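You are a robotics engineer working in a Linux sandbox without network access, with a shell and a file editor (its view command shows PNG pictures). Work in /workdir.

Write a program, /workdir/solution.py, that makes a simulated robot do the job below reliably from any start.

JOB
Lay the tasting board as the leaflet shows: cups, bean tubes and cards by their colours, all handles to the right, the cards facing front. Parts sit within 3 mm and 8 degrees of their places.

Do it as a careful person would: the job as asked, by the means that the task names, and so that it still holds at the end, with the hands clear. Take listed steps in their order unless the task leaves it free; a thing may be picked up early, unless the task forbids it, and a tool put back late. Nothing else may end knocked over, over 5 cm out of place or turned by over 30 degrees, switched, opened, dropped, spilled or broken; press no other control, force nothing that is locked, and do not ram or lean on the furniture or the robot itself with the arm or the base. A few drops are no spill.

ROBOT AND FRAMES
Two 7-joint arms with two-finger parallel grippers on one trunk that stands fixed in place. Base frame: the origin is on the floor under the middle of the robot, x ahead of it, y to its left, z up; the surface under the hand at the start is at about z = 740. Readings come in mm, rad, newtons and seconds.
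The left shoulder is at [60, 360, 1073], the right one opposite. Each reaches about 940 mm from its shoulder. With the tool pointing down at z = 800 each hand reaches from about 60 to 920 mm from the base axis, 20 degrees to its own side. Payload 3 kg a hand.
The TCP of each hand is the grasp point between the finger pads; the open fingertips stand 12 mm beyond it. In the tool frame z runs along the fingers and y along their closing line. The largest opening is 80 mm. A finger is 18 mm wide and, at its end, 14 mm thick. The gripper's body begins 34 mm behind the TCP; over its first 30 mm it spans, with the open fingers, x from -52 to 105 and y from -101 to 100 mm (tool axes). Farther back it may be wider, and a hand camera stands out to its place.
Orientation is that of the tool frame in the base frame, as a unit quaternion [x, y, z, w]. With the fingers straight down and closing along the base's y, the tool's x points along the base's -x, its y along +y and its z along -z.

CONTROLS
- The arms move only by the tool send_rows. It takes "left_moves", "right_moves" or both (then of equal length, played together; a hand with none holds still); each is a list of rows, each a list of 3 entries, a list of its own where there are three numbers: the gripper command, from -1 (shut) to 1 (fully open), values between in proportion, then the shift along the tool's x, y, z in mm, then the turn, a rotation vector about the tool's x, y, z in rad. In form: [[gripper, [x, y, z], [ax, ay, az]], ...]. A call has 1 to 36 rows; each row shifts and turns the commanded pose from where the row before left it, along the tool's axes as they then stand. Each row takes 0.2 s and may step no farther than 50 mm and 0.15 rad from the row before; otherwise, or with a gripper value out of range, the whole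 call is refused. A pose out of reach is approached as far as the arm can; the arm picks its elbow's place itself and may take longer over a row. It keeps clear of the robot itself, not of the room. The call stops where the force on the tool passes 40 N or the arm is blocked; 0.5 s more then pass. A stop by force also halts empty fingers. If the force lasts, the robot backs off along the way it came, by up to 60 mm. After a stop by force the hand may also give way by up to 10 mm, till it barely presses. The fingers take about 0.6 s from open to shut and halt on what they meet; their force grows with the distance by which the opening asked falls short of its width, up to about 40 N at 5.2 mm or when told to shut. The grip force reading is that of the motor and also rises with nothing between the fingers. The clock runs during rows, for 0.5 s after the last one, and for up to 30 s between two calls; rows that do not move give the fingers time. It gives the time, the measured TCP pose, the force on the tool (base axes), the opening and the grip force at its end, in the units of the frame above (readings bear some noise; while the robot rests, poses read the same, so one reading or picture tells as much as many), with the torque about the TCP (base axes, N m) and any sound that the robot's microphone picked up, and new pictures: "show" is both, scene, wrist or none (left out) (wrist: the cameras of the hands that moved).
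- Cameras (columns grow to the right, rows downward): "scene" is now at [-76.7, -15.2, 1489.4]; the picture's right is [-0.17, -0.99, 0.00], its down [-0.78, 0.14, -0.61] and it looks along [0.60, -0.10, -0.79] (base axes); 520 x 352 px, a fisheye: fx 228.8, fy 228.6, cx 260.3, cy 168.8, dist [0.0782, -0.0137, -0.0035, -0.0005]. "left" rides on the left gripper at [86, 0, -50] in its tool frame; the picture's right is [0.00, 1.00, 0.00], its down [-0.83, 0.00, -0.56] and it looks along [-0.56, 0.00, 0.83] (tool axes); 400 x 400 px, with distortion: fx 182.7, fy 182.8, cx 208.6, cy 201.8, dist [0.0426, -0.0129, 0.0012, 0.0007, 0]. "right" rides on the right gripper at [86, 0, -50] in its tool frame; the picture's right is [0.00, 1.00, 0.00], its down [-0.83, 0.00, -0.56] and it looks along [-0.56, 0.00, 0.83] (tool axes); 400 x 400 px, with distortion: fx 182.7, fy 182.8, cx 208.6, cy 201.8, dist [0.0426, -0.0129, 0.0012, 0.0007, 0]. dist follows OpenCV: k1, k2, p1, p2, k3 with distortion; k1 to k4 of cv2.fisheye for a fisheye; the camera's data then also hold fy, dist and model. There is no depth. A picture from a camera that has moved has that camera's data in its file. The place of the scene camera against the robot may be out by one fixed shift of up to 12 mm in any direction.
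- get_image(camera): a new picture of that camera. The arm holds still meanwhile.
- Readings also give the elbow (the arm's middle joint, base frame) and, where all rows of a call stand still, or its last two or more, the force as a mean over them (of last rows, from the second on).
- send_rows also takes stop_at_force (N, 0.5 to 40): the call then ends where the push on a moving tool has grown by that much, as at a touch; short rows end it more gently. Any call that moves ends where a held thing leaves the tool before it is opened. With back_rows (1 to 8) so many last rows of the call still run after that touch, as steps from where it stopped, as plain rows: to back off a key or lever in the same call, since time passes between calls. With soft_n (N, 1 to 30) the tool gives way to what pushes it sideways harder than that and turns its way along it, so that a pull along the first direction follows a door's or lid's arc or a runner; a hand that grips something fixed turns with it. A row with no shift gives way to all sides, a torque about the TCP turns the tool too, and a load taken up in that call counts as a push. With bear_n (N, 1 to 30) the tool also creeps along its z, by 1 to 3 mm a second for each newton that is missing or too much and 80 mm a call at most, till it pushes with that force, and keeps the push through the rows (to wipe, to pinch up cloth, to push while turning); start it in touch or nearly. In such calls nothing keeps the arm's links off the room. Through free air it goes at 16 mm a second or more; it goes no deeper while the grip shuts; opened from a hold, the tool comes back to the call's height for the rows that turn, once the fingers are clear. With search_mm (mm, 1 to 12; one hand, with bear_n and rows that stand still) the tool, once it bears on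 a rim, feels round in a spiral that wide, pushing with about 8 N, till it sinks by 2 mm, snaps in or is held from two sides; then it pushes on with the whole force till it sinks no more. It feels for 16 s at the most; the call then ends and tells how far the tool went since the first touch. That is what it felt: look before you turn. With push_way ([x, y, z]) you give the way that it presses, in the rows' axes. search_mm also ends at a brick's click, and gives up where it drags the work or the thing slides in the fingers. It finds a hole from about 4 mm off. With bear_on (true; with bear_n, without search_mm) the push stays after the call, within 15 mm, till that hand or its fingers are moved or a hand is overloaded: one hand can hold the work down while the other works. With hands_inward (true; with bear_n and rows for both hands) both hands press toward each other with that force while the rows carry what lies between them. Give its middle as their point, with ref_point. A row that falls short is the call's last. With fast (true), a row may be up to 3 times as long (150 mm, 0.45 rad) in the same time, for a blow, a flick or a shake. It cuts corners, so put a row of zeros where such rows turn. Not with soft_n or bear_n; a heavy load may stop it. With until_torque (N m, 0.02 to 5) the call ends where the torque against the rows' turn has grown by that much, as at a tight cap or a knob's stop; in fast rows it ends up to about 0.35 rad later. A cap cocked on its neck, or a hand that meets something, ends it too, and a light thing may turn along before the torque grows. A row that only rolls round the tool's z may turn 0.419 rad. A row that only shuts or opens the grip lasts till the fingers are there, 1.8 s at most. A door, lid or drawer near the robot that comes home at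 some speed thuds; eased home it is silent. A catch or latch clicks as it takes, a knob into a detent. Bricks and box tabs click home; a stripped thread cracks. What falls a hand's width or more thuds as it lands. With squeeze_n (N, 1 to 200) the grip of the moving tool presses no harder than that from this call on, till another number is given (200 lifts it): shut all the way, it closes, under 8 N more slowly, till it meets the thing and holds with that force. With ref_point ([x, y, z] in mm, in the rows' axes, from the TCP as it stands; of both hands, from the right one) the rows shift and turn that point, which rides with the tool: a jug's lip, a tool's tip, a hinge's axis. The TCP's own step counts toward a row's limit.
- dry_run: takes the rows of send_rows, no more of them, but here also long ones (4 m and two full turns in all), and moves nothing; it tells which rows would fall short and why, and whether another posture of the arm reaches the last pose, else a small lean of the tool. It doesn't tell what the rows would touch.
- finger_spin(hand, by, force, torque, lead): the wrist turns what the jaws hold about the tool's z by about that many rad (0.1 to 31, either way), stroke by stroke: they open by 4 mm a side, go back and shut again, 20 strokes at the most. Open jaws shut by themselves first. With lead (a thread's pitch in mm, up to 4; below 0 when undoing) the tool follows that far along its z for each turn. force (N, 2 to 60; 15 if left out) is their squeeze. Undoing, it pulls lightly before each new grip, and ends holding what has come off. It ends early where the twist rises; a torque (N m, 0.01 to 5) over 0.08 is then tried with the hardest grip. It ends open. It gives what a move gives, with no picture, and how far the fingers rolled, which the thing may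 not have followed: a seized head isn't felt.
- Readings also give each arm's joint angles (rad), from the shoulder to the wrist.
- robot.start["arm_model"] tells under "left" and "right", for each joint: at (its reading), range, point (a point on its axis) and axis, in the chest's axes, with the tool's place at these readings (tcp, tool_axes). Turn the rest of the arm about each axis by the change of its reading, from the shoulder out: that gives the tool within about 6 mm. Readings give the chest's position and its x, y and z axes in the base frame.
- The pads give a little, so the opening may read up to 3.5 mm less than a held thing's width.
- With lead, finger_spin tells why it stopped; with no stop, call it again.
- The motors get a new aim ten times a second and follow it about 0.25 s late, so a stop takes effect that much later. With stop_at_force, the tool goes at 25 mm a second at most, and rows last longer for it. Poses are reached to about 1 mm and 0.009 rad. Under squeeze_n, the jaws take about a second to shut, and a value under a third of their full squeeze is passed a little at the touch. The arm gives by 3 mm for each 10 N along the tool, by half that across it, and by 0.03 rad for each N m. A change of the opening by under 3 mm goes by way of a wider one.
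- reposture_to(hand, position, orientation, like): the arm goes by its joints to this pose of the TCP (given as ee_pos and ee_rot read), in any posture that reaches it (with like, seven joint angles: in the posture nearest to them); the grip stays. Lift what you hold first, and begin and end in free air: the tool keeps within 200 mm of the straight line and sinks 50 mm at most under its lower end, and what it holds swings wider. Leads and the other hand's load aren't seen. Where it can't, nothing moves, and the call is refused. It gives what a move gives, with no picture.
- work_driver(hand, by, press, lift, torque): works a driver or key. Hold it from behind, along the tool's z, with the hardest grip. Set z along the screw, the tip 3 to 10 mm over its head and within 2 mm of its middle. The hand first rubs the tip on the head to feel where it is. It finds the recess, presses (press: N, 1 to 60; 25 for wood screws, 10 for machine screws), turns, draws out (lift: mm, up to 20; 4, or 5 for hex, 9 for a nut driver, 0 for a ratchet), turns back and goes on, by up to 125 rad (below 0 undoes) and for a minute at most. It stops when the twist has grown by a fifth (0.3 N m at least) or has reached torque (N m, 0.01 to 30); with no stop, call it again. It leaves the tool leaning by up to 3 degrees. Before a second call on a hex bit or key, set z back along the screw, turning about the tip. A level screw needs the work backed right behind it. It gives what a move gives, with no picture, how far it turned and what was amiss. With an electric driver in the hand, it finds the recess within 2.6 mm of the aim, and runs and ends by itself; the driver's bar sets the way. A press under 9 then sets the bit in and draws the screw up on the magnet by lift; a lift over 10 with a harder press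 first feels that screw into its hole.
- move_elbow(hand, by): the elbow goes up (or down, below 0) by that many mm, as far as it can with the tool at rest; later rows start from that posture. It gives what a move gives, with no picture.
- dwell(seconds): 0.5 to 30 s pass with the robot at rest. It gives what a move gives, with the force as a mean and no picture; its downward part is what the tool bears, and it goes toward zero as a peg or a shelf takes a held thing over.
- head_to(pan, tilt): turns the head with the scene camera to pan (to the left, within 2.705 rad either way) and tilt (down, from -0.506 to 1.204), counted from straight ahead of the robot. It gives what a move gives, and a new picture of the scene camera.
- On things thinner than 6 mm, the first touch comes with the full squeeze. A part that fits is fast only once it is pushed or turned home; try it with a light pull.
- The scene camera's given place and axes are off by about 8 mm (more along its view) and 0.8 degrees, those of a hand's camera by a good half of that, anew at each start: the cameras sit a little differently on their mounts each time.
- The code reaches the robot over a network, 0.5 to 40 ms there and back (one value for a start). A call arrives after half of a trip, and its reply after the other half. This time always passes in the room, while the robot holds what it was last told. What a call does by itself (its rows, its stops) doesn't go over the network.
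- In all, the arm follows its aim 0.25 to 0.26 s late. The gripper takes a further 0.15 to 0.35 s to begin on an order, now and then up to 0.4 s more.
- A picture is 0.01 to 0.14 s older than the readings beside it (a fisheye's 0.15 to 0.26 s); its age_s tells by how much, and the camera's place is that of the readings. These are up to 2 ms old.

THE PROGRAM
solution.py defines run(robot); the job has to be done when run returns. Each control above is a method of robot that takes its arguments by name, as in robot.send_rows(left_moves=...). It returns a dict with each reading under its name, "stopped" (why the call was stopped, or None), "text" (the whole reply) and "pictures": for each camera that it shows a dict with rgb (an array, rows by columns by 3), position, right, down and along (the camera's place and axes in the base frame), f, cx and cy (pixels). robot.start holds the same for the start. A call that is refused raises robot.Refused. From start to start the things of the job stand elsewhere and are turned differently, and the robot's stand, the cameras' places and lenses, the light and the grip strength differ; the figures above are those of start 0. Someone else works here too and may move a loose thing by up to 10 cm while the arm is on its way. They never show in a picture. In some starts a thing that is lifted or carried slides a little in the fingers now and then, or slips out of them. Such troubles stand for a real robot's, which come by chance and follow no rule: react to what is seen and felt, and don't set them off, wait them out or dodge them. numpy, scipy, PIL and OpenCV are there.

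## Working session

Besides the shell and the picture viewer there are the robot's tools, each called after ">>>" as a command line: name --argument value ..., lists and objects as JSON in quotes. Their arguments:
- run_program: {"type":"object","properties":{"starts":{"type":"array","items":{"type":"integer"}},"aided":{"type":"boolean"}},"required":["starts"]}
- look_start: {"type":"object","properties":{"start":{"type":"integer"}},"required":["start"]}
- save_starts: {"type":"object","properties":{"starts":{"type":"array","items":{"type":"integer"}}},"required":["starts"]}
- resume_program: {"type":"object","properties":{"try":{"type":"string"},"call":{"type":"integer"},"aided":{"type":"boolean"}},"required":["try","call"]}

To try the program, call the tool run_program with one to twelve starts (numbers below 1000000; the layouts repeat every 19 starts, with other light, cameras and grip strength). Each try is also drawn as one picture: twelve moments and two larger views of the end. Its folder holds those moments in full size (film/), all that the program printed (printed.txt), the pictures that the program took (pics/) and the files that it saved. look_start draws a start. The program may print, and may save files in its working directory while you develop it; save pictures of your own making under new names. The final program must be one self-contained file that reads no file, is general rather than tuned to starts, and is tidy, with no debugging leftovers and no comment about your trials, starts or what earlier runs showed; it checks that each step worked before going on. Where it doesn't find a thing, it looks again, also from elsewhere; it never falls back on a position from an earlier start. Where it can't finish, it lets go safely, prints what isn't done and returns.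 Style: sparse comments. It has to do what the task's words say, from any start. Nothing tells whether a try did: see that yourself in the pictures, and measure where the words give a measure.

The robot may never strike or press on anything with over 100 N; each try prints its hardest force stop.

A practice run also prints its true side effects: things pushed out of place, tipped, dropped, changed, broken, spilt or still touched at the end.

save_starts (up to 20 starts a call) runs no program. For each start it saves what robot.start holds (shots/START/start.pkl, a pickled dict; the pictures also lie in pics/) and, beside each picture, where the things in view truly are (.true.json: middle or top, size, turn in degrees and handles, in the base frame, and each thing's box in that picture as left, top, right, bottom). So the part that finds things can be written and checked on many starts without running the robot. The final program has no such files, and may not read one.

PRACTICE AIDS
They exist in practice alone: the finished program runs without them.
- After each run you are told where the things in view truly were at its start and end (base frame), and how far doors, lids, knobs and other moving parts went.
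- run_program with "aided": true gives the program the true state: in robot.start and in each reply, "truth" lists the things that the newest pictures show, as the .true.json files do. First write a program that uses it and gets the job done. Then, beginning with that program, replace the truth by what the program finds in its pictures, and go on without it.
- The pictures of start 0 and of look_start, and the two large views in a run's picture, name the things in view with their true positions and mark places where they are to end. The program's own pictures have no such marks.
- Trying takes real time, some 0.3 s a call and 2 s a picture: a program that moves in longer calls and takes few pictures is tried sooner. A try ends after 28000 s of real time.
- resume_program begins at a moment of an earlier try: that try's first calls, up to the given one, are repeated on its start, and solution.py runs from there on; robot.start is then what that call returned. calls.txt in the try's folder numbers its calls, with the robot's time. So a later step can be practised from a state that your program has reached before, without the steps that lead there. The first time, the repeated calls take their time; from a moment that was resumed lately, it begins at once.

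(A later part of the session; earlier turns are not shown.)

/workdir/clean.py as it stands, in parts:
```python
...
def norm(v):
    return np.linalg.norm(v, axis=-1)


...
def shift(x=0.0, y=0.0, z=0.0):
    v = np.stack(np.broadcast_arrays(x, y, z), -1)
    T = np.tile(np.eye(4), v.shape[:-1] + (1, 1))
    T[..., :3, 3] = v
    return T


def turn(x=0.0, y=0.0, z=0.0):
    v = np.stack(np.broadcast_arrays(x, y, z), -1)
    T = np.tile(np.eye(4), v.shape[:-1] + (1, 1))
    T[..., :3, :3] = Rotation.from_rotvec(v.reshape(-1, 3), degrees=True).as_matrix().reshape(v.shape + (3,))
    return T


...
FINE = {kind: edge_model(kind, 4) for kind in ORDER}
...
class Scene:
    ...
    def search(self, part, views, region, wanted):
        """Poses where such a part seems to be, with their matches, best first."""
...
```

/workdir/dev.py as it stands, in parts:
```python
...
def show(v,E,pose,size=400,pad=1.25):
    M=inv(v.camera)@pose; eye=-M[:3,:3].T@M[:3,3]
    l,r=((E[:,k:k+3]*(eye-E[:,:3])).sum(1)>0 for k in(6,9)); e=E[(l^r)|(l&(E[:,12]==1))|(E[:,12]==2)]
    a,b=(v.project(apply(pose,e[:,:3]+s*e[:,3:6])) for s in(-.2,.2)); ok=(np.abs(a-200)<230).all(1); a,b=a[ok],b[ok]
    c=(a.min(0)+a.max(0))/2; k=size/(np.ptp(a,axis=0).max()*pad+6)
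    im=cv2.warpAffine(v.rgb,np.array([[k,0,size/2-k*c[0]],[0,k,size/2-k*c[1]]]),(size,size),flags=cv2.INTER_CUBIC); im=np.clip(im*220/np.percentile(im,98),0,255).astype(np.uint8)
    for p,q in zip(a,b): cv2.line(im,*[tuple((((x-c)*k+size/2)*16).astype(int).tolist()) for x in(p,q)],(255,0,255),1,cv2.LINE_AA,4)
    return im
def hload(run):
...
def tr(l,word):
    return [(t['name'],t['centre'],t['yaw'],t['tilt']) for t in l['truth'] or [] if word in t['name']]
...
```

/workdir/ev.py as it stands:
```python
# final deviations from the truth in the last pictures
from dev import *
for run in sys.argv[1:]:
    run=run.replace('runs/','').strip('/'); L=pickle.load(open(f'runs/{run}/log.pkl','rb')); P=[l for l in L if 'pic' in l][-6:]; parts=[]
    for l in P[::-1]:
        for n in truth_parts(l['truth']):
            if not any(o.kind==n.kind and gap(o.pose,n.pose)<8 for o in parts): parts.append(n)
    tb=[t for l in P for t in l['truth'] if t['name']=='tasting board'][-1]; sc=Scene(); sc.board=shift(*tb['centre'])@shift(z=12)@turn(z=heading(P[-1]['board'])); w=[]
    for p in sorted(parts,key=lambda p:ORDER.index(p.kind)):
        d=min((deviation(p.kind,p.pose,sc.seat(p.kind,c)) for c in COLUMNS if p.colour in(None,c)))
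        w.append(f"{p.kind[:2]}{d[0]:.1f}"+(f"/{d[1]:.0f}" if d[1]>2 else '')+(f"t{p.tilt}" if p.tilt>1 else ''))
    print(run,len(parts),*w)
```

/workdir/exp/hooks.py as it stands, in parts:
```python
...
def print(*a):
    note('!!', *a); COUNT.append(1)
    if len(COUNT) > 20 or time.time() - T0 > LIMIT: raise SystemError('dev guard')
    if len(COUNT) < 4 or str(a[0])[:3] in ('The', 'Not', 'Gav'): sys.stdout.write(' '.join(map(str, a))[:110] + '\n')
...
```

>>> run_program --starts '[27,30,32,25,33,35]' --aided true

```text
start 27: the program ran to its end; ended at 929 s after 604 calls; force stops 0; side effects: none; picture: runs/026_start27/film.png
truly, at the start (base frame, mm): tasting board middle [494.0, -56.0, 752.0], turned -90.0 degrees; red origin card middle [490.0, -316.0, 779.0], turned -90.0 degrees; red bean tube middle [580.0, -412.0, 791.0], turned -126.0 degrees; small water glass middle [408.0, 230.0, 784.0], turned -35.0 degrees; red tasting cup middle [546.0, 353.0, 774.0], turned -68.0 degrees; green origin card middle [610.0, -316.0, 779.0], turned -90.0 degrees; green bean tube middle [390.0, -395.0, 791.0], turned -90.0 degrees; small water glass middle [337.0, -90.0, 776.0], turned 173.0 degrees; green tasting cup middle [357.0, 344.0, 774.0], turned -103.0 degrees; tasting spoon middle [495.0, -454.0, 759.0], turned 0.0 degrees; blue origin card middle [370.0, -316.0, 779.0], turned -90.0 degrees; blue bean tube middle [495.0, -395.0, 791.0], turned -90.0 degrees; small water glass middle [719.0, 216.0, 776.0], turned -127.0 degrees; blue tasting cup middle [456.0, 350.0, 774.0], turned -53.0 degrees; tasting spoon middle [613.0, -454.0, 759.0], turned 0.0 degrees; sugar cube pot middle [609.0, 253.0, 769.0], turned -88.0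 degrees
truly, at the end (base frame, mm): tasting board middle [494.0, -56.0, 752.0], turned -90.0 degrees; red origin card middle [576.0, 81.0, 781.0], turned -89.0 degrees; red bean tube middle [524.0, 52.0, 789.0], turned -81.0 degrees; small water glass middle [525.0, 102.0, 790.0], turned -49.0 degrees; red tasting cup middle [456.0, 78.0, 780.0], turned -89.0 degrees; tasting spoon middle [408.0, 82.0, 764.0], turned -90.0 degrees; green origin card middle [576.0, -27.0, 781.0], turned -89.0 degrees; green bean tube middle [524.0, -56.0, 789.0], turned -44.0 degrees; small water glass middle [523.0, -6.0, 790.0], turned 174.0 degrees; green tasting cup middle [455.0, -31.0, 780.0], turned -94.0 degrees; tasting spoon middle [407.0, -27.0, 764.0], turned -89.0 degrees; blue origin card middle [575.0, -136.0, 781.0], turned -90.0 degrees; blue bean tube middle [524.0, -164.0, 789.0], turned -60.0 degrees; small water glass middle [523.0, -114.0, 790.0], turned -158.0 degrees; blue tasting cup middle [456.0, -138.0, 780.0], turned -90.0 degrees; tasting spoon middle [407.0, -136.0, 764.0], turned -90.0 degrees
the spoon may not be where it should be
the spoon may not be where it should be
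the spoon may not be where it should be
The board is laid.

start 30: the program ran to its end; ended at 1424 s after 952 calls; force stops 1, the hardest at 40 N; side effects: none; picture: runs/026_start30/film.png
truly, at the start (base frame, mm): tasting board middle [664.0, -95.0, 752.0], turned -91.0 degrees; red origin card middle [630.0, -361.0, 779.0], turned -92.0 degrees; red bean tube middle [738.0, -443.0, 791.0], turned -92.0 degrees; small water glass middle [534.0, 392.0, 776.0], turned 161.0 degrees; red tasting cup middle [709.0, 282.0, 774.0], turned -69.0 degrees; tasting spoon middle [513.0, -496.0, 759.0], turned -2.0 degrees; green origin card middle [750.0, -364.0, 779.0], turned -92.0 degrees; green bean tube middle [528.0, -437.0, 791.0], turned -92.0 degrees; small water glass middle [812.0, 211.0, 784.0], turned 39.0 degrees; green tasting cup middle [520.0, 277.0, 774.0], turned -104.0 degrees; tasting spoon middle [631.0, -499.0, 759.0], turned -2.0 degrees; blue origin card middle [510.0, -358.0, 779.0], turned -92.0 degrees; blue bean tube middle [633.0, -440.0, 791.0], turned -92.0 degrees; small water glass middle [722.0, 154.0, 784.0], turned -8.0 degrees; blue tasting cup middle [619.0, 281.0, 774.0], turned -54.0 degrees; tasting spoon middle [749.0, -502.0, 759.0], turned -2.0 degrees
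truly, at the end (base frame, mm): tasting board middle [664.0, -95.0, 752.0], turned -91.0 degrees; red origin card middle [748.0, 39.0, 781.0], turned -91.0 degrees; red bean tube middle [696.0, 13.0, 789.0], turned -48.0 degrees; small water glass middle [694.0, -154.0, 790.0], turned 116.0 degrees; red tasting cup middle [629.0, 39.0, 780.0], turned -91.0 degrees; tasting spoon middle [579.0, 43.0, 764.0], turned -91.0 degrees; green origin card middle [744.0, -68.0, 781.0], turned -91.0 degrees; green bean tube middle [694.0, -95.0, 789.0], turned -63.0 degrees; small water glass middle [695.0, -46.0, 790.0], turned 8.0 degrees; green tasting cup middle [626.0, -69.0, 780.0], turned -91.0 degrees; tasting spoon middle [578.0, -66.0, 764.0], turned -91.0 degrees; blue origin card middle [745.0, -175.0, 781.0], turned -91.0 degrees; blue bean tube middle [691.0, -203.0, 789.0], turned -68.0 degrees; small water glass middle [696.0, 63.0, 790.0], turned -23.0 degrees; blue tasting cup middle [624.0, -177.0, 780.0], turned -91.0 degrees; tasting spoon middle [576.0, -176.0, 763.0], turned -91.0 degrees
the green card may not be where it should be
the right hand holds nothing
the right arm stopped: stopped in row 14 (right hand): the held thing left the tool; the commanded pose is now
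Not done: spoon of the blue column

start 32: the program ran to its end; ended at 1048 s after 691 calls; force stops 0; side effects: none; picture: runs/026_start32/film.png
truly, at the start (base frame, mm): tasting board middle [530.0, 118.0, 752.0], turned 98.0 degrees; red origin card middle [475.0, -164.0, 779.0], turned -93.0 degrees; red bean tube middle [581.0, -248.0, 791.0], turned -93.0 degrees; small water glass middle [334.0, 236.0, 776.0], turned -109.0 degrees; red tasting cup middle [560.0, 494.0, 774.0], turned -70.0 degrees; tasting spoon middle [356.0, -297.0, 759.0], turned -3.0 degrees; green origin card middle [595.0, -169.0, 779.0], turned -93.0 degrees; green bean tube middle [371.0, -238.0, 791.0], turned -93.0 degrees; small water glass middle [719.0, 493.0, 776.0], turned -139.0 degrees; green tasting cup middle [371.0, 494.0, 774.0], turned -105.0 degrees; tasting spoon middle [474.0, -302.0, 759.0], turned -3.0 degrees; blue origin card middle [355.0, -159.0, 779.0], turned -93.0 degrees; blue bean tube middle [476.0, -243.0, 791.0], turned -93.0 degrees; small water glass middle [343.0, 76.0, 776.0], turned 118.0 degrees; blue tasting cup middle [470.0, 495.0, 774.0], turned -55.0 degrees; tasting spoon middle [591.0, -307.0, 759.0], turned -3.0 degrees
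truly, at the end (base frame, mm): tasting board middle [530.0, 118.0, 752.0], turned 98.0 degrees; red origin card middle [464.0, -27.0, 781.0], turned 98.0 degrees; red bean tube middle [515.0, 6.0, 789.0], turned -70.0 degrees; small water glass middle [507.0, 64.0, 790.0], turned -117.0 degrees; red tasting cup middle [585.0, -9.0, 780.0], turned 98.0 degrees; tasting spoon middle [605.0, 209.0, 764.0], turned 97.0 degrees; green origin card middle [453.0, 79.0, 781.0], turned 98.0 degrees; green bean tube middle [501.0, 114.0, 789.0], turned -70.0 degrees; small water glass middle [493.0, 172.0, 790.0], turned -176.0 degrees; green tasting cup middle [572.0, 98.0, 780.0], turned 97.0 degrees; tasting spoon middle [620.0, 101.0, 764.0], turned 98.0 degrees; blue origin card middle [436.0, 186.0, 781.0], turned 98.0 degrees; blue bean tube middle [486.0, 221.0, 789.0], turned -55.0 degrees; small water glass middle [521.0, -42.0, 790.0], turned 126.0 degrees; blue tasting cup middle [557.0, 205.0, 780.0], turned 97.0 degrees; tasting spoon middle [636.0, -5.0, 764.0], turned 98.0 degrees
the red card may not be where it should be
the blue card may not be where it should be
The board is laid.

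start 25: the program ran to its end; ended at 1515 s after 993 calls; force stops 0; side effects: none; picture: runs/026_start25/film.png
truly, at the start (base frame, mm): tasting board middle [660.0, -37.0, 752.0], turned -86.0 degrees; red origin card middle [636.0, -315.0, 779.0], turned -91.0 degrees; red bean tube middle [744.0, -396.0, 791.0], turned -91.0 degrees; small water glass middle [488.0, 139.0, 761.0], turned -13.0 degrees; red tasting cup middle [697.0, 359.0, 774.0], turned -70.0 degrees; tasting spoon middle [520.0, -451.0, 759.0], turned -1.0 degrees; green origin card middle [755.0, -318.0, 779.0], turned -91.0 degrees; green bean tube middle [534.0, -392.0, 791.0], turned -91.0 degrees; small water glass middle [491.0, 52.0, 776.0], turned -150.0 degrees; green tasting cup middle [502.0, 348.0, 774.0], turned -83.0 degrees; tasting spoon middle [638.0, -453.0, 759.0], turned -1.0 degrees; blue origin card middle [516.0, -313.0, 779.0], turned -91.0 degrees; blue bean tube middle [639.0, -394.0, 791.0], turned -91.0 degrees; small water glass middle [674.0, 257.0, 784.0], turned -90.0 degrees; blue tasting cup middle [607.0, 360.0, 774.0], turned -55.0 degrees; tasting spoon middle [756.0, -456.0, 759.0], turned -1.0 degrees
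truly, at the end (base frame, mm): tasting board middle [660.0, -37.0, 752.0], turned -86.0 degrees; red origin card middle [735.0, 104.0, 781.0], turned -86.0 degrees; red bean tube middle [683.0, 73.0, 789.0], turned -58.0 degrees; small water glass middle [692.0, -93.0, 790.0], turned -45.0 degrees; red tasting cup middle [613.0, 93.0, 780.0], turned -87.0 degrees; tasting spoon middle [517.0, -353.0, 750.0], turned -10.0 degrees; green origin card middle [740.0, -4.0, 781.0], turned -86.0 degrees; green bean tube middle [690.0, -36.0, 789.0], turned -58.0 degrees; small water glass middle [687.0, 15.0, 790.0], turned -146.0 degrees; green tasting cup middle [620.0, -15.0, 780.0], turned -87.0 degrees; tasting spoon middle [564.0, 94.0, 764.0], turned -86.0 degrees; blue origin card middle [746.0, -111.0, 781.0], turned -86.0 degrees; blue bean tube middle [696.0, -144.0, 789.0], turned -72.0 degrees; small water glass middle [679.0, 122.0, 790.0], turned -101.0 degrees; blue tasting cup middle [627.0, -123.0, 780.0], turned -86.0 degrees; tasting spoon middle [571.0, -14.0, 764.0], turned -86.0 degrees
the right hand holds nothing
the right arm stopped: stopped in row 23 (right hand): the held thing left the tool; the commanded pose is now
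the right hand holds nothing
Not done: spoon of the blue column

start 33: the program ran to its end; ended at 816 s after 528 calls; force stops 0; side effects: none; picture: runs/026_start33/film.png
truly, at the start (base frame, mm): tasting board middle [610.0, -40.0, 752.0], turned -90.0 degrees; red origin card middle [595.0, -311.0, 779.0], turned -93.0 degrees; red bean tube middle [701.0, -395.0, 791.0], turned -93.0 degrees; small water glass middle [448.0, -131.0, 776.0], turned 161.0 degrees; red tasting cup middle [682.0, 349.0, 774.0], turned -68.0 degrees; tasting spoon middle [475.0, -443.0, 759.0], turned -3.0 degrees; green origin card middle [715.0, -317.0, 779.0], turned -93.0 degrees; green bean tube middle [491.0, -385.0, 791.0], turned -93.0 degrees; small water glass middle [814.0, 217.0, 776.0], turned -65.0 degrees; green tasting cup middle [472.0, 366.0, 774.0], turned 143.0 degrees; tasting spoon middle [593.0, -449.0, 759.0], turned -3.0 degrees; blue origin card middle [475.0, -305.0, 779.0], turned -93.0 degrees; blue bean tube middle [596.0, -390.0, 791.0], turned -93.0 degrees; small water glass middle [444.0, 66.0, 776.0], turned 23.0 degrees; blue tasting cup middle [592.0, 347.0, 774.0], turned -53.0 degrees; tasting spoon middle [711.0, -455.0, 759.0], turned -3.0 degrees
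truly, at the end (base frame, mm): tasting board middle [610.0, -40.0, 752.0], turned -90.0 degrees; red origin card middle [691.0, 97.0, 781.0], turned -90.0 degrees; red bean tube middle [639.0, 69.0, 789.0], turned -48.0 degrees; small water glass middle [640.0, -98.0, 790.0], turned 146.0 degrees; red tasting cup middle [572.0, 93.0, 780.0], turned -90.0 degrees; tasting spoon middle [523.0, 94.0, 764.0], turned -90.0 degrees; green origin card middle [692.0, -11.0, 781.0], turned -90.0 degrees; green bean tube middle [640.0, -39.0, 789.0], turned -63.0 degrees; small water glass middle [640.0, 119.0, 790.0], turned -80.0 degrees; green tasting cup middle [572.0, -15.0, 780.0], turned -90.0 degrees; tasting spoon middle [523.0, -12.0, 764.0], turned -89.0 degrees; blue origin card middle [695.0, -120.0, 781.0], turned -90.0 degrees; blue bean tube middle [640.0, -148.0, 789.0], turned -63.0 degrees; small water glass middle [640.0, 10.0, 790.0], turned 38.0 degrees; blue tasting cup middle [572.0, -123.0, 780.0], turned -90.0 degrees; tasting spoon middle [523.0, -119.0, 764.0], turned -91.0 degrees
the blue card may not be where it should be
the spoon may not be where it should be
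The board is laid.

start 35: the program ran to its end; ended at 744 s after 461 calls; force stops 0; side effects: none; picture: runs/026_start35/film.png
truly, at the start (base frame, mm): tasting board middle [560.0, 60.0, 752.0], turned -90.0 degrees; red origin card middle [517.0, -221.0, 779.0], turned -88.0 degrees; red bean tube middle [629.0, -297.0, 791.0], turned -88.0 degrees; small water glass middle [397.0, -37.0, 776.0], turned -150.0 degrees; red tasting cup middle [581.0, 456.0, 774.0], turned -69.0 degrees; tasting spoon middle [408.0, -362.0, 759.0], turned 2.0 degrees; green origin card middle [637.0, -217.0, 779.0], turned -88.0 degrees; green bean tube middle [419.0, -303.0, 791.0], turned -88.0 degrees; small water glass middle [376.0, 50.0, 776.0], turned 135.0 degrees; green tasting cup middle [380.0, 438.0, 774.0], turned -70.0 degrees; tasting spoon middle [526.0, -359.0, 759.0], turned 2.0 degrees; blue origin card middle [397.0, -225.0, 779.0], turned -88.0 degrees; blue bean tube middle [524.0, -300.0, 791.0], turned -88.0 degrees; small water glass middle [380.0, 246.0, 776.0], turned 148.0 degrees; blue tasting cup middle [491.0, 456.0, 774.0], turned -54.0 degrees; tasting spoon middle [644.0, -355.0, 759.0], turned 2.0 degrees
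truly, at the end (base frame, mm): tasting board middle [560.0, 60.0, 752.0], turned -90.0 degrees; red origin card middle [642.0, 196.0, 781.0], turned -90.0 degrees; red bean tube middle [591.0, 169.0, 789.0], turned -43.0 degrees; small water glass middle [591.0, 2.0, 790.0], turned -165.0 degrees; red tasting cup middle [523.0, 193.0, 780.0], turned -89.0 degrees; tasting spoon middle [473.0, 90.0, 764.0], turned -90.0 degrees; green origin card middle [641.0, 89.0, 781.0], turned -90.0 degrees; green bean tube middle [590.0, 61.0, 789.0], turned -58.0 degrees; small water glass middle [591.0, 110.0, 790.0], turned 165.0 degrees; green tasting cup middle [522.0, 86.0, 780.0], turned -90.0 degrees; tasting spoon middle [474.0, 197.0, 764.0], turned -91.0 degrees; blue origin card middle [642.0, -19.0, 781.0], turned -91.0 degrees; blue bean tube middle [590.0, -47.0, 789.0], turned -58.0 degrees; small water glass middle [590.0, 218.0, 790.0], turned 163.0 degrees; blue tasting cup middle [522.0, -23.0, 780.0], turned -90.0 degrees; tasting spoon middle [473.0, -20.0, 764.0], turned -90.0 degrees
The board is laid.
```

```bash
cd /workdir && export OMP_NUM_THREADS=1 && python ev.py runs/026_* ; for r in 25 30; do echo "=== $r"; grep -nE "^(!!|== nudge|real)" runs/026_start$r/trace.txt | cut -c1-260; done
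```

```text
026_start25 16 ca1.8t6 ca0.2 ca1.1 tu0.3 tu0.9 tu1.4 gl1.6 gl0.3 gl1.1 di0.5 cu0.6 cu0.4 cu0.5 sp239.0/76t178 sp1.0 sp0.8
026_start27 15 ca0.9 ca0.8 ca1.2 tu0.2 tu0.1 tu0.2 gl1.3 gl0.9 gl1.1 cu1.6 cu0.6/4 cu1.6 sp2.5 sp1.2 sp0.3
026_start30 15 ca0.7 ca2.5t6 ca1.5 tu0.6 tu0.5 tu1.2 gl1.2 gl0.5 gl1.0 cu1.0 cu0.9 cu0.9 sp0.7 sp0.8 sp2.9t178
026_start32 15 ca2.9t6 ca0.7 ca2.1t6 tu1.0 tu0.7 tu0.1 gl0.5 gl0.7 gl0.6 cu0.7 cu1.3 cu0.9 sp0.7 sp0.8 sp1.7
026_start33 15 ca1.5 ca1.1 ca3.1t6 tu1.5 tu1.0 tu0.1 gl0.0 gl1.0 gl0.0 cu0.5 cu0.5 cu0.5 sp2.1 sp0.3 sp1.0
026_start35 15 ca0.0 ca1.4 ca1.0 tu1.4 tu1.0 tu1.0 gl1.0 gl1.0 gl0.0 cu0.9 cu1.5 cu0.5 sp2.0 sp1.4 sp0.3
=== 25
22:!! the right hand holds nothing
23:!! the right arm stopped: stopped in row 23 (right hand): the held thing left the tool; the commanded pose is now the measured one
33:!! the right hand holds nothing
55:!! the red card may not be where it should be
163:!! the right hand holds nothing
164:!! the right arm stopped: stopped in row 14 (right hand): the held thing left the tool; the commanded pose is now the measured one
186:!! the right hand holds nothing
187:!! the right arm stopped: stopped in row 7 (right hand): the held thing left the tool; the commanded pose is now the measured one
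224:!! something is in the way at the spoon
316:!! the spoon may not be where it should be
403:!! Not done: spoon of the blue column
404:real 1677
=== 30
33:!! the green card may not be where it should be
160:!! the right hand holds nothing
161:!! the right arm stopped: stopped in row 14 (right hand): the held thing left the tool; the commanded pose is now the measured one
168:!! the spoon may not be where it should be
175:!!FORCE 505 send_rows set_fingers take ['stops so far: 1, the hardest at 40 N'] stopped in row 1 (right hand): the force on the tool passed its limit at 40 N (the readings are from after the stop); the commanded pose is now the measured one [([339.5, 399.6
176:!! the right hand holds nothing
187:!! the spoon may not be where it should be
197:== nudge [-2.4, -1.5, 0.0] 2.8
210:== nudge [-2.8, -0.7, 0.0] 2.7
488:!! Not done: spoon of the blue column
489:real 1589
```

```bash
cd /workdir && sed -n '14,60p;155,235p' runs/026_start25/trace.txt | cut -c1-200
```

```text
  search glass [(92, 489, 175, 760, 87), (80, 492, 53, 741, 0), (79, 675, 257, 749, 0), (50, 617, -23, 793, 96)] 78 s
  measure 43 glass 85 [675.1, 257.3, 748.7] d [0.3, 0.0]
  search spoon [(137, 757, -456, 757, 0), (111, 521, -450, 757, 0), (109, 638, -453, 757, 0)] 7 s
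== plan 90 red card right contact [0.0, 0.0, 56.0] tilt 14.5 15.0 cost 3.3 seat shun 0 took 8.1 real 419
   off right [-2.0, 1.5, -1.1] [-0.0, 0.2, -0.3]
   sight 44 red card m 154 d [0.5, 0.1]
   down -0.1 [0.7, -0.6] 
   sight 45 red card m 160 d [0.2, 0.3]
!! the right hand holds nothing
!! the right arm stopped: stopped in row 23 (right hand): the held thing left the tool; the commanded pose is now the measured one
   off left [-2.8, -0.5, -0.1] [0.1, 0.3, 0.1]
   off left [-3.5, -0.6, -0.9] [0.1, 0.3, 0.1]
   off left [-3.2, -1.2, -1.3] [0.1, 0.3, 0.1]
  measure 50 red card 2 [702.7, 10.6, 788.6] d [2.7, 4.7]
  search red card [(110, 687, -75, 769, 91), (88, 764, -98, 766, 88)] 5 s
== plan 116 red card right contact [0.0, 0.0, 33.0] tilt 2.8 0.0 cost 4.1 HALT shun 0 took 6.7 real 467
   sight 51 red card m 98 d [0.6, 0.6]
   down 0.4 [-0.0, -0.8] 
   sight 52 red card m 88 d [1.1, 0.4]
!! the right hand holds nothing
  measure 57 red card 11 [685.4, -78.4, 767.9] d [2.9, 0.2]
  search red card [(93, 679, -101, 766, 89), (76, 755, -125, 766, 89)] 7 s
== plan 137 red card right contact [0.0, 0.0, 33.0] tilt 0.0 0.0 cost 4.1 HALT shun 1 took 4.4 real 502
   sight 58 red card m 86 d [0.3, 0.1]
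   down 0.4 [-0.2, -1.0] stop
   sight 59 red card m 70 d [1.1, 0.8]
   load 60 m [112, 118] d [0.7, -0.3, -0.5] 0.0 w 59.0
   board fit 1 88 [-0.3, 0.1]
   down 3.5 [0.3, -0.4] stop
   sight 61 red card m 117 d [1.2, 0.5]
   elbow right [246.5, -269.1, 1329.0] [-0.1, 0.9, 0.9]
== plan 162 red card left contact [0.0, 0.0, 56.0] tilt 55.0 35.0 cost 4.2 seat shun 1 took 6.3 real 539
   sight 62 red card m 114 d [0.8, 0.2]
   off left [-1.3, -0.2, -2.2] [-0.0, 0.1, -0.0]
   down 1.1 [-0.8, -0.1] 
   sight 63 red card m 104 d [0.4, 0.2]
   elbow left [266.7, 180.1, 1257.2] [-0.1, -1.1, -1.7]
   load 64 m [165, 164] d [-0.9, -0.1, 0.1] 0.4 w 59.6
   board fit 1 93 [-2.5, -0.4]
   down 2.8 [0.7, 0.7] stop
   sight 65 red card m 116 d [4.0, 0.1]
!! the red card may not be where it should be
  measure 70 red card 117 [732.9, 103.9, 750.9] d [1.4, 5.8]
  measure 70 dish 182 [858.4, 220.0, 740.7] d [0.5, 0.0]
  measure 70 glass 71 [675.3, 257.6, 748.7] d [0.4, 0.0]
   off left [-0.3, 3.1, -1.3] [-0.3, -0.1, -0.2]
== plan 198 green card right contact [0.0, 0.0, 56.0] tilt 0.3 0.0 cost 2.0 seat shun 1 took 3.2 real 594
   board fit 1 49 [-0.0, 0.2]
   down 3.1 [-0.1, -0.3] stop
   sight 118 blue cup m 90 d [0.2, 0.2]
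   off left [4.0, 2.1, 0.7] [0.0, 0.0, -0.2]
== plan 476 spoon right contact [32.0, 0.0, 2.2] tilt 0.0 6.0 cost 4.8 seat shun 1 took 3.5 real 982
   sight 119 spoon m 77 d [0.4, 0.1]
   down 1.1 [0.2, 0.0] stop
   sight 120 spoon m 136 d [0.3, 0.7]
!! the right hand holds nothing
!! the right arm stopped: stopped in row 14 (right hand): the held thing left the tool; the commanded pose is now the measured one
   off right [0.0, -1.6, -2.3] [-0.2, 0.1, 0.1]
  measure 125 blue cup 93 [628.8, -113.2, 754.7] d [1.6, 0.5]
  measure 125 dish 168 [634.6, -202.7, 754.7] d [2.1, 0.0]
  measure 125 spoon 6 [510.5, -251.1, 790.2] d [3.7, 9.8]
  search spoon [(72, 512, -351, 749, 0)] 6 s
   off right [-0.1, -2.4, -1.2] [-0.2, 0.1, 0.1]
   elbow right [273.2, -321.2, 1316.6] [0.5, -0.0, -1.6]
  measure 130 spoon 0 [515.3, -352.3, 746.9] d [3.8, 10.0]
== plan 511 spoon right contact [32.0, 0.0, 2.2] tilt 0.0 6.0 cost 4.7 seat shun 1 took 0.7 real 1031
   sight 131 spoon m 88 d [1.0, 0.0]
   down 1.3 [-1.1, -0.8] 
   sight 132 spoon m 129 d [0.8, 0.4]
   load 133 m [105, 105] d [0.0, 0.0, 0.1] 0.1 w 7.1
   board fit 1 73 [-1.0, -0.3]
   off right [-1.3, -1.5, -2.5] [-0.1, 0.0, 0.2]
   down 2.9 [-0.4, -0.0] stop
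   sight 134 spoon m 138 d [1.2, 0.1]
== plan 539 spoon right contact [37.0, 0.0, 2.2] tilt 0.0 6.0 cost 4.1 seat shun 1 took 0.6 real 1064
   sight 135 spoon m 88 d [0.3, 0.5]
   down 1.2 [-0.4, -0.5] 
   sight 136 spoon m 129 d [0.9, 0.1]
!! the right hand holds nothing
!! the right arm stopped: stopped in row 7 (right hand): the held thing left the tool; the commanded pose is now the measured one
  measure 141 spoon -1 [759.3, -457.3, 854.8] d [2.5, 1.4]
  search spoon [(159, 764, -455, 757, 0)] 6 s
== plan 566 spoon right contact [37.0, 0.0, 2.2] tilt 0.0 6.0 cost 4.1 seat shun 1 took 4.8 real 1106
   sight 142 spoon m 95 d [0.6, 0.6]
   down 1.2 [0.3, 1.7] stop
   sight 143 spoon m 115 d [1.2, 0.2]
   off right [-0.6, -1.4, -2.2] [-0.3, -0.2, 0.0]
   load 144 m [61, 62] d [0.0, 0.0, 0.0] 0.0 w 7.1
   board fit 1 62 [-0.4, -0.1]
   off right [-0.3, -1.5, -2.1] [-0.3, -0.2, 0.0]
   down 3.2 [0.5, 0.1] 
   sight 145 spoon m 120 d [0.8, 0.3]
   off right [-3.9, 0.3, -1.4] [-0.2, -0.3, -0.0]
   off left [2.6, 1.7, -0.2] [0.2, 0.1, -0.3]
   off left [3.0, -0.9, 0.5] [0.2, 0.1, -0.3]
   off left [3.0, -0.7, -0.2] [0.2, 0.1, -0.3]
   off left [3.1, 0.8, -0.0] [0.2, 0.1, -0.3]
   off left [3.4, -0.2, 1.3] [0.2, 0.1, -0.3]
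   off left [4.3, -1.1, 0.4] [0.2, 0.1, -0.3]
   off left [2.9, -0.1, 0.9] [0.2, 0.1, -0.3]
   off left [4.4, 1.3, -0.4] [0.2, 0.0, -0.3]
   off left [3.3, 0.2, 1.1] [0.2, 0.1, -0.2]
   off left [3.3, 1.9, 1.2] [0.1, 0.2, -0.1]
   off right [-1.7, -1.0, -2.2] [0.0, -0.3, 0.0]
   off right [-3.4, -0.8, -0.1] [-0.0, -0.4, -0.1]
  measure 165 red card 84 [733.1, 103.8, 750.9] d [0.2, 0.7]
  measure 165 blue tube 103 [697.7, -143.5, 746.7] d [1.0, 0.0]
  measure 165 red cup 74 [613.7, 101.4, 754.7] d [1.3, 2.1]
  measure 165 dish 190 [633.9, -202.9, 756.3] d [1.9, 0.9]
  measure 165 glass 92 [679.8, 121.8, 754.7] d [0.4, 0.0]
  search spoon [(64, 516, -354, 741, 0)] 3 s
   off right [-1.2, -0.5, -2.2] [-0.1, -0.2, -0.1]
  measure 170 spoon 65 [515.7, -353.8, 740.7] d [0.4, 1.8]
== plan 646 spoon right contact [32.0, 0.0, 2.2] tilt 0.0 6.0 cost 2.8 seat shun 1 took 0.7 real 1213
   sight 171 spoon m 66 d [1.7, 0.8]
   down 21.3 [-0.2, -0.2] stop
!! something is in the way at the spoon
  measure 176 dish 218 [634.2, -202.1, 754.7] d [1.9, 0.9]
  measure 176 spoon 63 [513.2, -351.8, 748.7] d [8.5, 0.4]
  search spoon [(59, 514, -352, 749, 0)] 6 s
  measure 181 spoon 59 [514.9, -352.1, 748.7] d [1.0, 0.3]
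   off left [0.1, 2.1, -2.5] [0.3, 0.3, 0.0]
   off left [1.5, 1.5, -1.9] [0.3, 0.3, 0.0]
   off left [2.4, 0.4, -2.0] [0.1, 0.2, 0.0]
   off left [2.7, 0.6, 0.5] [0.1, 0.1, -0.1]
   off left [1.9, 0.3, -1.9] [0.1, 0.2, -0.1]
   off left [2.9, 2.8, 1.2] [0.1, 0.2, -0.1]
   off left [2.6, 2.0, 2.3] [-0.1, 0.5, -0.1]
```

```bash
cd /workdir && sed -n '150,260p' runs/026_start30/trace.txt | cut -c1-200; python - <<'E'
import glob,re,collections
import numpy as np
for f in sorted(glob.glob('runs/0[12]*/trace.txt')):
    if f<'runs/018': continue
    cur=None; ev=[]; n=0
    for t in open(f):
        if t.startswith('== plan'):
            cur=re.search(r'(card|tube|glass|dish|cup|spoon)',t).group(1); n+=1
        m=re.match(r'   load .* d \[(.*?)\] ([\d.]+)',t)
        if m:
            d=np.array(eval(m.group(1)))
            if np.linalg.norm(d)>3.5: ev.append(f'{n}{cur}:slide{np.linalg.norm(d):.0f}')
        if 'left the tool' in t: ev.append(f'{n}{cur}:OUT')
    print(f.split('/')[1],n,*ev)
E
```

```text
   sight 107 spoon m 116 d [0.8, 0.3]
   load 108 m [39, 33] d [0.0, 0.0, 0.0] 0.0 w 6.7
   board fit 1 64 [0.4, -0.3]
   down 2.9 [-0.0, -0.0] stop
   sight 109 spoon m 103 d [1.2, 0.3]
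== plan 447 spoon right contact [32.0, 0.0, 2.2] tilt 0.0 6.0 cost 3.8 seat shun 0 took 0.3 real 921
   sight 110 spoon m 97 d [0.5, 0.2]
   down 1.5 [0.2, 0.2] stop
   sight 111 spoon m 161 d [0.6, 0.3]
   elbow right [367.6, -367.0, 1182.3] [-0.1, -0.3, -0.5]
!! the right hand holds nothing
!! the right arm stopped: stopped in row 14 (right hand): the held thing left the tool; the commanded pose is now the measured one
  measure 116 dish 217 [621.5, -257.3, 756.2] d [1.6, 1.5]
  measure 116 spoon 3 [613.3, -370.2, 790.3] d [4.1, 1.4]
  search spoon [(49, 687, -411, 749, 0)] 4 s
  measure 121 spoon 87 [690.2, -408.7, 748.6] d [3.6, 0.1]
== plan 483 spoon right contact [32.0, 0.0, 2.2] tilt 0.0 6.0 cost 3.6 seat shun 0 took 0.7 real 968
   sight 122 spoon m 48 d [0.4, 0.1]
!! the spoon may not be where it should be
  measure 127 dish 198 [621.8, -257.3, 754.6] d [1.6, 1.5]
  measure 127 spoon 67 [688.4, -409.8, 748.6] d [2.2, 0.5]
== plan 496 spoon right contact [32.0, 0.0, 2.2] tilt 0.0 6.0 cost 3.6 seat shun 0 took 0.6 real 981
   sight 128 spoon m 54 d [0.8, 0.1]
   down 1.5 [-0.5, -0.1] 
   sight 129 spoon m 68 d [0.7, 0.1]
!!FORCE 505 send_rows set_fingers take ['stops so far: 1, the hardest at 40 N'] stopped in row 1 (right hand): the force on the tool passed its limit at 40 N (the readings are from after the stop); th
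!! the right hand holds nothing
  measure 134 dish 220 [621.4, -257.8, 756.6] d [2.2, 1.3]
  measure 134 spoon 64 [687.6, -408.8, 748.6] d [1.1, 0.1]
== plan 520 spoon right contact [32.0, 0.0, 2.2] tilt 0.0 6.0 cost 5.0 seat shun 1 took 0.7 real 1005
   sight 135 spoon m 33 d [3.5, 0.8]
   down 1.2 [-0.4, 0.2] 
   sight 136 spoon m 14 d [0.3, 0.2]
   load 137 m [19, 48] d [0.4, 0.3, 5.0] 5.0 w 6.4
   board fit 1 42 [-0.1, -0.5]
   down 1.5 [-0.4, -0.6] stop
   sight 138 spoon m 65 d [2.7, 2.1]
!! the spoon may not be where it should be
  measure 143 blue card 106 [744.2, -175.6, 750.6] d [2.1, 0.3]
  measure 143 green tube 101 [693.3, -94.3, 746.6] d [1.0, 0.0]
  measure 143 blue tube 101 [690.9, -203.2, 746.6] d [0.3, 0.0]
  measure 143 green cup 105 [626.0, -60.0, 754.6] d [0.1, 0.0]
  measure 143 blue cup 108 [623.8, -168.3, 754.6] d [0.4, 0.9]
  measure 143 dish 196 [622.4, -258.3, 756.6] d [0.4, 2.7]
  measure 143 glass 77 [693.4, -153.7, 754.6] d [1.8, 0.0]
  measure 143 spoon 75 [573.5, -170.5, 762.1] d [2.9, 2.8]
  measure 143 spoon 166 [577.0, -66.0, 762.1] d [0.2, 0.2]
== nudge [-2.4, -1.5, 0.0] 2.8
   down 3.3 [0.1, 0.3] stop
   off left [-1.9, -0.7, -1.6] [-0.1, 0.0, 0.1]
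   elbow right [-93.9, -409.6, 1355.8] [0.9, 1.1, -0.1]
  measure 148 blue card 110 [745.1, -175.5, 750.7] d [0.8, 1.2]
  measure 148 green tube 97 [693.4, -94.2, 746.6] d [0.2, 0.0]
  measure 148 blue tube 100 [690.8, -203.2, 746.6] d [0.1, 0.0]
  measure 148 green cup 103 [626.1, -59.9, 754.6] d [0.1, 0.0]
  measure 148 blue cup 107 [624.0, -168.3, 754.6] d [0.2, 0.7]
  measure 148 dish 198 [622.4, -258.7, 756.4] d [0.4, 0.4]
  measure 148 glass 76 [693.3, -153.6, 754.6] d [0.1, 0.0]
  measure 148 spoon 73 [574.3, -170.1, 762.1] d [0.9, 0.0]
  measure 148 spoon 164 [577.2, -65.9, 762.1] d [0.2, 0.2]
== nudge [-2.8, -0.7, 0.0] 2.7
   down 3.4 [0.0, -0.1] stop
   off left [-0.5, 3.4, -4.6] [-0.1, -0.0, -0.3]
   off right [-1.7, 2.6, -2.3] [-0.1, 0.1, 0.2]
   off right [-2.1, 2.2, 0.1] [-0.1, 0.0, 0.2]
   off right [-1.2, 2.1, -1.2] [-0.1, 0.1, 0.2]
   off right [-2.5, 2.7, 0.0] [-0.1, 0.0, 0.2]
  measure 153 blue card 106 [744.8, -175.3, 750.6] d [0.4, 1.1]
  measure 153 green tube 99 [693.4, -94.5, 746.6] d [0.3, 0.0]
  measure 153 blue tube 98 [691.0, -203.4, 746.6] d [0.2, 0.0]
  measure 153 green cup 106 [626.0, -59.9, 754.6] d [0.1, 0.1]
  measure 153 blue cup 110 [624.0, -168.3, 754.6] d [0.0, 0.6]
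  measure 153 dish 167 [622.2, -258.5, 754.6] d [1.8, 1.6]
  measure 153 glass 71 [693.5, -153.7, 754.6] d [0.2, 0.0]
  measure 153 spoon 0 [574.4, -170.5, 762.1] d [0.4, 0.1]
  measure 153 spoon 162 [577.3, -66.1, 762.1] d [0.2, 0.0]
  search spoon [] 3 s
   off left [0.0, 0.6, -2.8] [-0.2, -0.2, -0.0]
   off left [0.4, 0.8, -3.3] [-0.3, -0.2, -0.0]
   off left [0.9, 0.9, -3.2] [-0.2, -0.2, -0.0]
   off left [1.5, 0.5, -3.6] [-0.2, -0.2, -0.0]
   off left [1.4, 0.6, -4.0] [-0.3, -0.2, -0.0]
   off left [1.8, 0.9, -4.1] [-0.3, -0.2, -0.0]
   off left [1.2, 0.8, -5.0] [-0.3, -0.2, -0.0]
   off left [0.6, 0.4, -4.7] [-0.2, -0.2, -0.0]
   off left [1.2, 0.3, -4.9] [-0.3, -0.2, -0.0]
   off left [1.6, 1.3, -5.2] [-0.3, -0.2, -0.0]
   off left [0.0, 4.0, -5.5] [-0.2, -0.0, -0.0]
   off right [-1.5, 3.1, -0.1] [0.2, 0.1, 0.3]
   off right [-0.3, 3.3, -0.3] [0.3, 0.1, 0.4]
   off right [-0.5, 3.7, -1.4] [0.3, 0.1, 0.4]
   off right [-0.5, 3.1, -2.1] [0.3, 0.1, 0.4]
   off right [-0.2, 1.9, -2.5] [0.3, 0.1, 0.4]
   off right [-0.0, 3.6, -1.4] [0.2, 0.1, 0.4]
   off right [0.1, 2.3, -1.7] [0.1, 0.0, 0.4]
   off right [0.0, 2.5, -1.2] [0.3, 0.1, 0.4]
  measure 173 red card 63 [747.2, 39.4, 750.6] d [0.7, 0.8]
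  measure 173 blue tube 111 [691.2, -202.8, 746.6] d [0.7, 0.0]
  measure 173 red cup 65 [628.5, 47.2, 754.6] d [1.6, 0.5]
  measure 173 blue cup 97 [624.2, -168.0, 754.6] d [0.4, 0.9]
  measure 173 dish 200 [622.3, -257.1, 755.7] d [1.4, 1.4]
  measure 173 glass 104 [695.6, 62.5, 754.6] d [0.6, 0.0]
  search spoon [] 3 s
   off left [0.4, 1.9, -3.0] [-0.5, -0.2, 0.0]
   elbow left [244.0, 204.0, 1294.2] [0.5, 1.9, -2.8]
   off left [0.8, 2.1, -2.8] [-0.5, -0.2, 0.0]
   off left [0.6, 1.5, -4.0] [-0.5, -0.2, 0.0]
   off left [0.5, 1.1, -3.5] [-0.5, -0.2, 0.0]
   off left [0.4, 0.8, -4.1] [-0.5, -0.2, 0.0]
   off left [0.6, 0.4, -4.9] [-0.4, -0.0, -0.1]
   off left [0.5, 1.4, -4.6] [-0.5, -0.2, 0.0]
018_start12 18 12dish:slide6
018_start17 17
018_start22 16
018_start9 33 1card:slide14 5tube:OUT
020_start19 15
020_start20 16
020_start21 16
020_start23 17
020_start24 16
020_start26 19 14cup:OUT
022_start19 4
023_start19 4
024_start19 0
025_start27 34 4tube:OUT
025_start29 17
025_start30 36
025_start32 15
025_start40 17
025_start42 16 10dish:slide6
026_start25 22 1card:OUT 17spoon:OUT 19spoon:OUT
026_start27 16
026_start30 19 1card:slide4 16spoon:OUT 19spoon:slide5
026_start32 17 10dish:slide7 11cup:slide6
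026_start33 16 3card:slide4
026_start35 16
```

```bash
cd /workdir && export OMP_NUM_THREADS=1 && cat lm.py && cat > t_u.py <<'E'
from dev import *
ims=[]
for run,idx in (('026_start30',(116,118,121,129,143,141)),('026_start25',(166,168,170,171,172,174))):
    L,arms,sc=hload(run)
    for i in idx:
        t=[x for x in tr(L[i],'spoon') if x[3]>90]
        print(run,i,L[i]['tag'],t)
        if t:
            T=shift(*t[0][1])@turn(z=t[0][2])@turn(x=180)@shift(z=-3)
            E=FINE['spoon'][[0,5,10,15,-6,-10,-20,-30,-40,-50,-60,-70,-80,-90]].copy(); E[:,12]=2; E[:,3:6]*=0.01
            ims.append(show(L[i]['view'],E,T,260,1.7))
while len(ims)%4: ims.append(ims[0]*0)
cv2.imwrite('v/m.png',np.vstack([np.hstack(ims[k:k+4]) for k in range(0,len(ims),4)])[...,::-1])
E
python t_u.py
```

```text
import sys,pickle,numpy as np
from PIL import Image, ImageDraw
def lmont(items,out,cols=4,scale=1.0,rot=True):
    w=int(400*scale)
    W=Image.new('RGB',(cols*w,((len(items)+cols-1)//cols)*w))
    for k,(name,a) in enumerate(items):
        im=Image.fromarray(np.clip(a,0,255).astype(np.uint8))
        if rot: im=im.rotate(180)
        im=im.resize((w,w),Image.BICUBIC)
        ImageDraw.Draw(im).text((4,4),name,fill=(255,255,0),font_size=14)
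        W.paste(im,((k%cols)*w,(k//cols)*w))
    W.save(out)
if __name__=='__main__':
    L=pickle.load(open(f'runs/{sys.argv[1]}/log.pkl','rb'))
    sel=sys.argv[4:]
    items=[(f"{i} {l['tag']} {l.get('kind','')}",l['pic']['rgb']) for i,l in enumerate(L) if 'pic' in l and (str(i) in sel or l['tag'] in sel or l['tag']+':'+str(l.get('kind')) in sel)]
    lmont(items,'v/m.png',int(sys.argv[2]),float(sys.argv[3]))
026_start30 116 look_round [('tasting spoon', [691.0, -409.0, 750.0], 30.0, 178)]
026_start30 118 look_round [('tasting spoon', [691.0, -409.0, 750.0], 30.0, 178)]
026_start30 121 look_round [('tasting spoon', [691.0, -409.0, 750.0], 30.0, 178)]
026_start30 129 take [('tasting spoon', [691.0, -409.0, 750.0], 30.0, 178)]
026_start30 143 look_round [('tasting spoon', [575.0, -176.0, 763.0], -90.0, 178)]
026_start30 141 look_round [('tasting spoon', [575.0, -176.0, 763.0], -90.0, 178)]
026_start25 166 look_round [('tasting spoon', [517.0, -353.0, 750.0], -10.0, 178)]
026_start25 168 look_round [('tasting spoon', [517.0, -353.0, 750.0], -10.0, 178)]
026_start25 170 look_round [('tasting spoon', [517.0, -353.0, 750.0], -10.0, 178)]
026_start25 171 take [('tasting spoon', [517.0, -353.0, 750.0], -10.0, 178)]
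026_start25 172 look_round [('tasting spoon', [517.0, -353.0, 750.0], -10.0, 178)]
026_start25 174 look_round [('tasting spoon', [517.0, -353.0, 750.0], -10.0, 178)]
```

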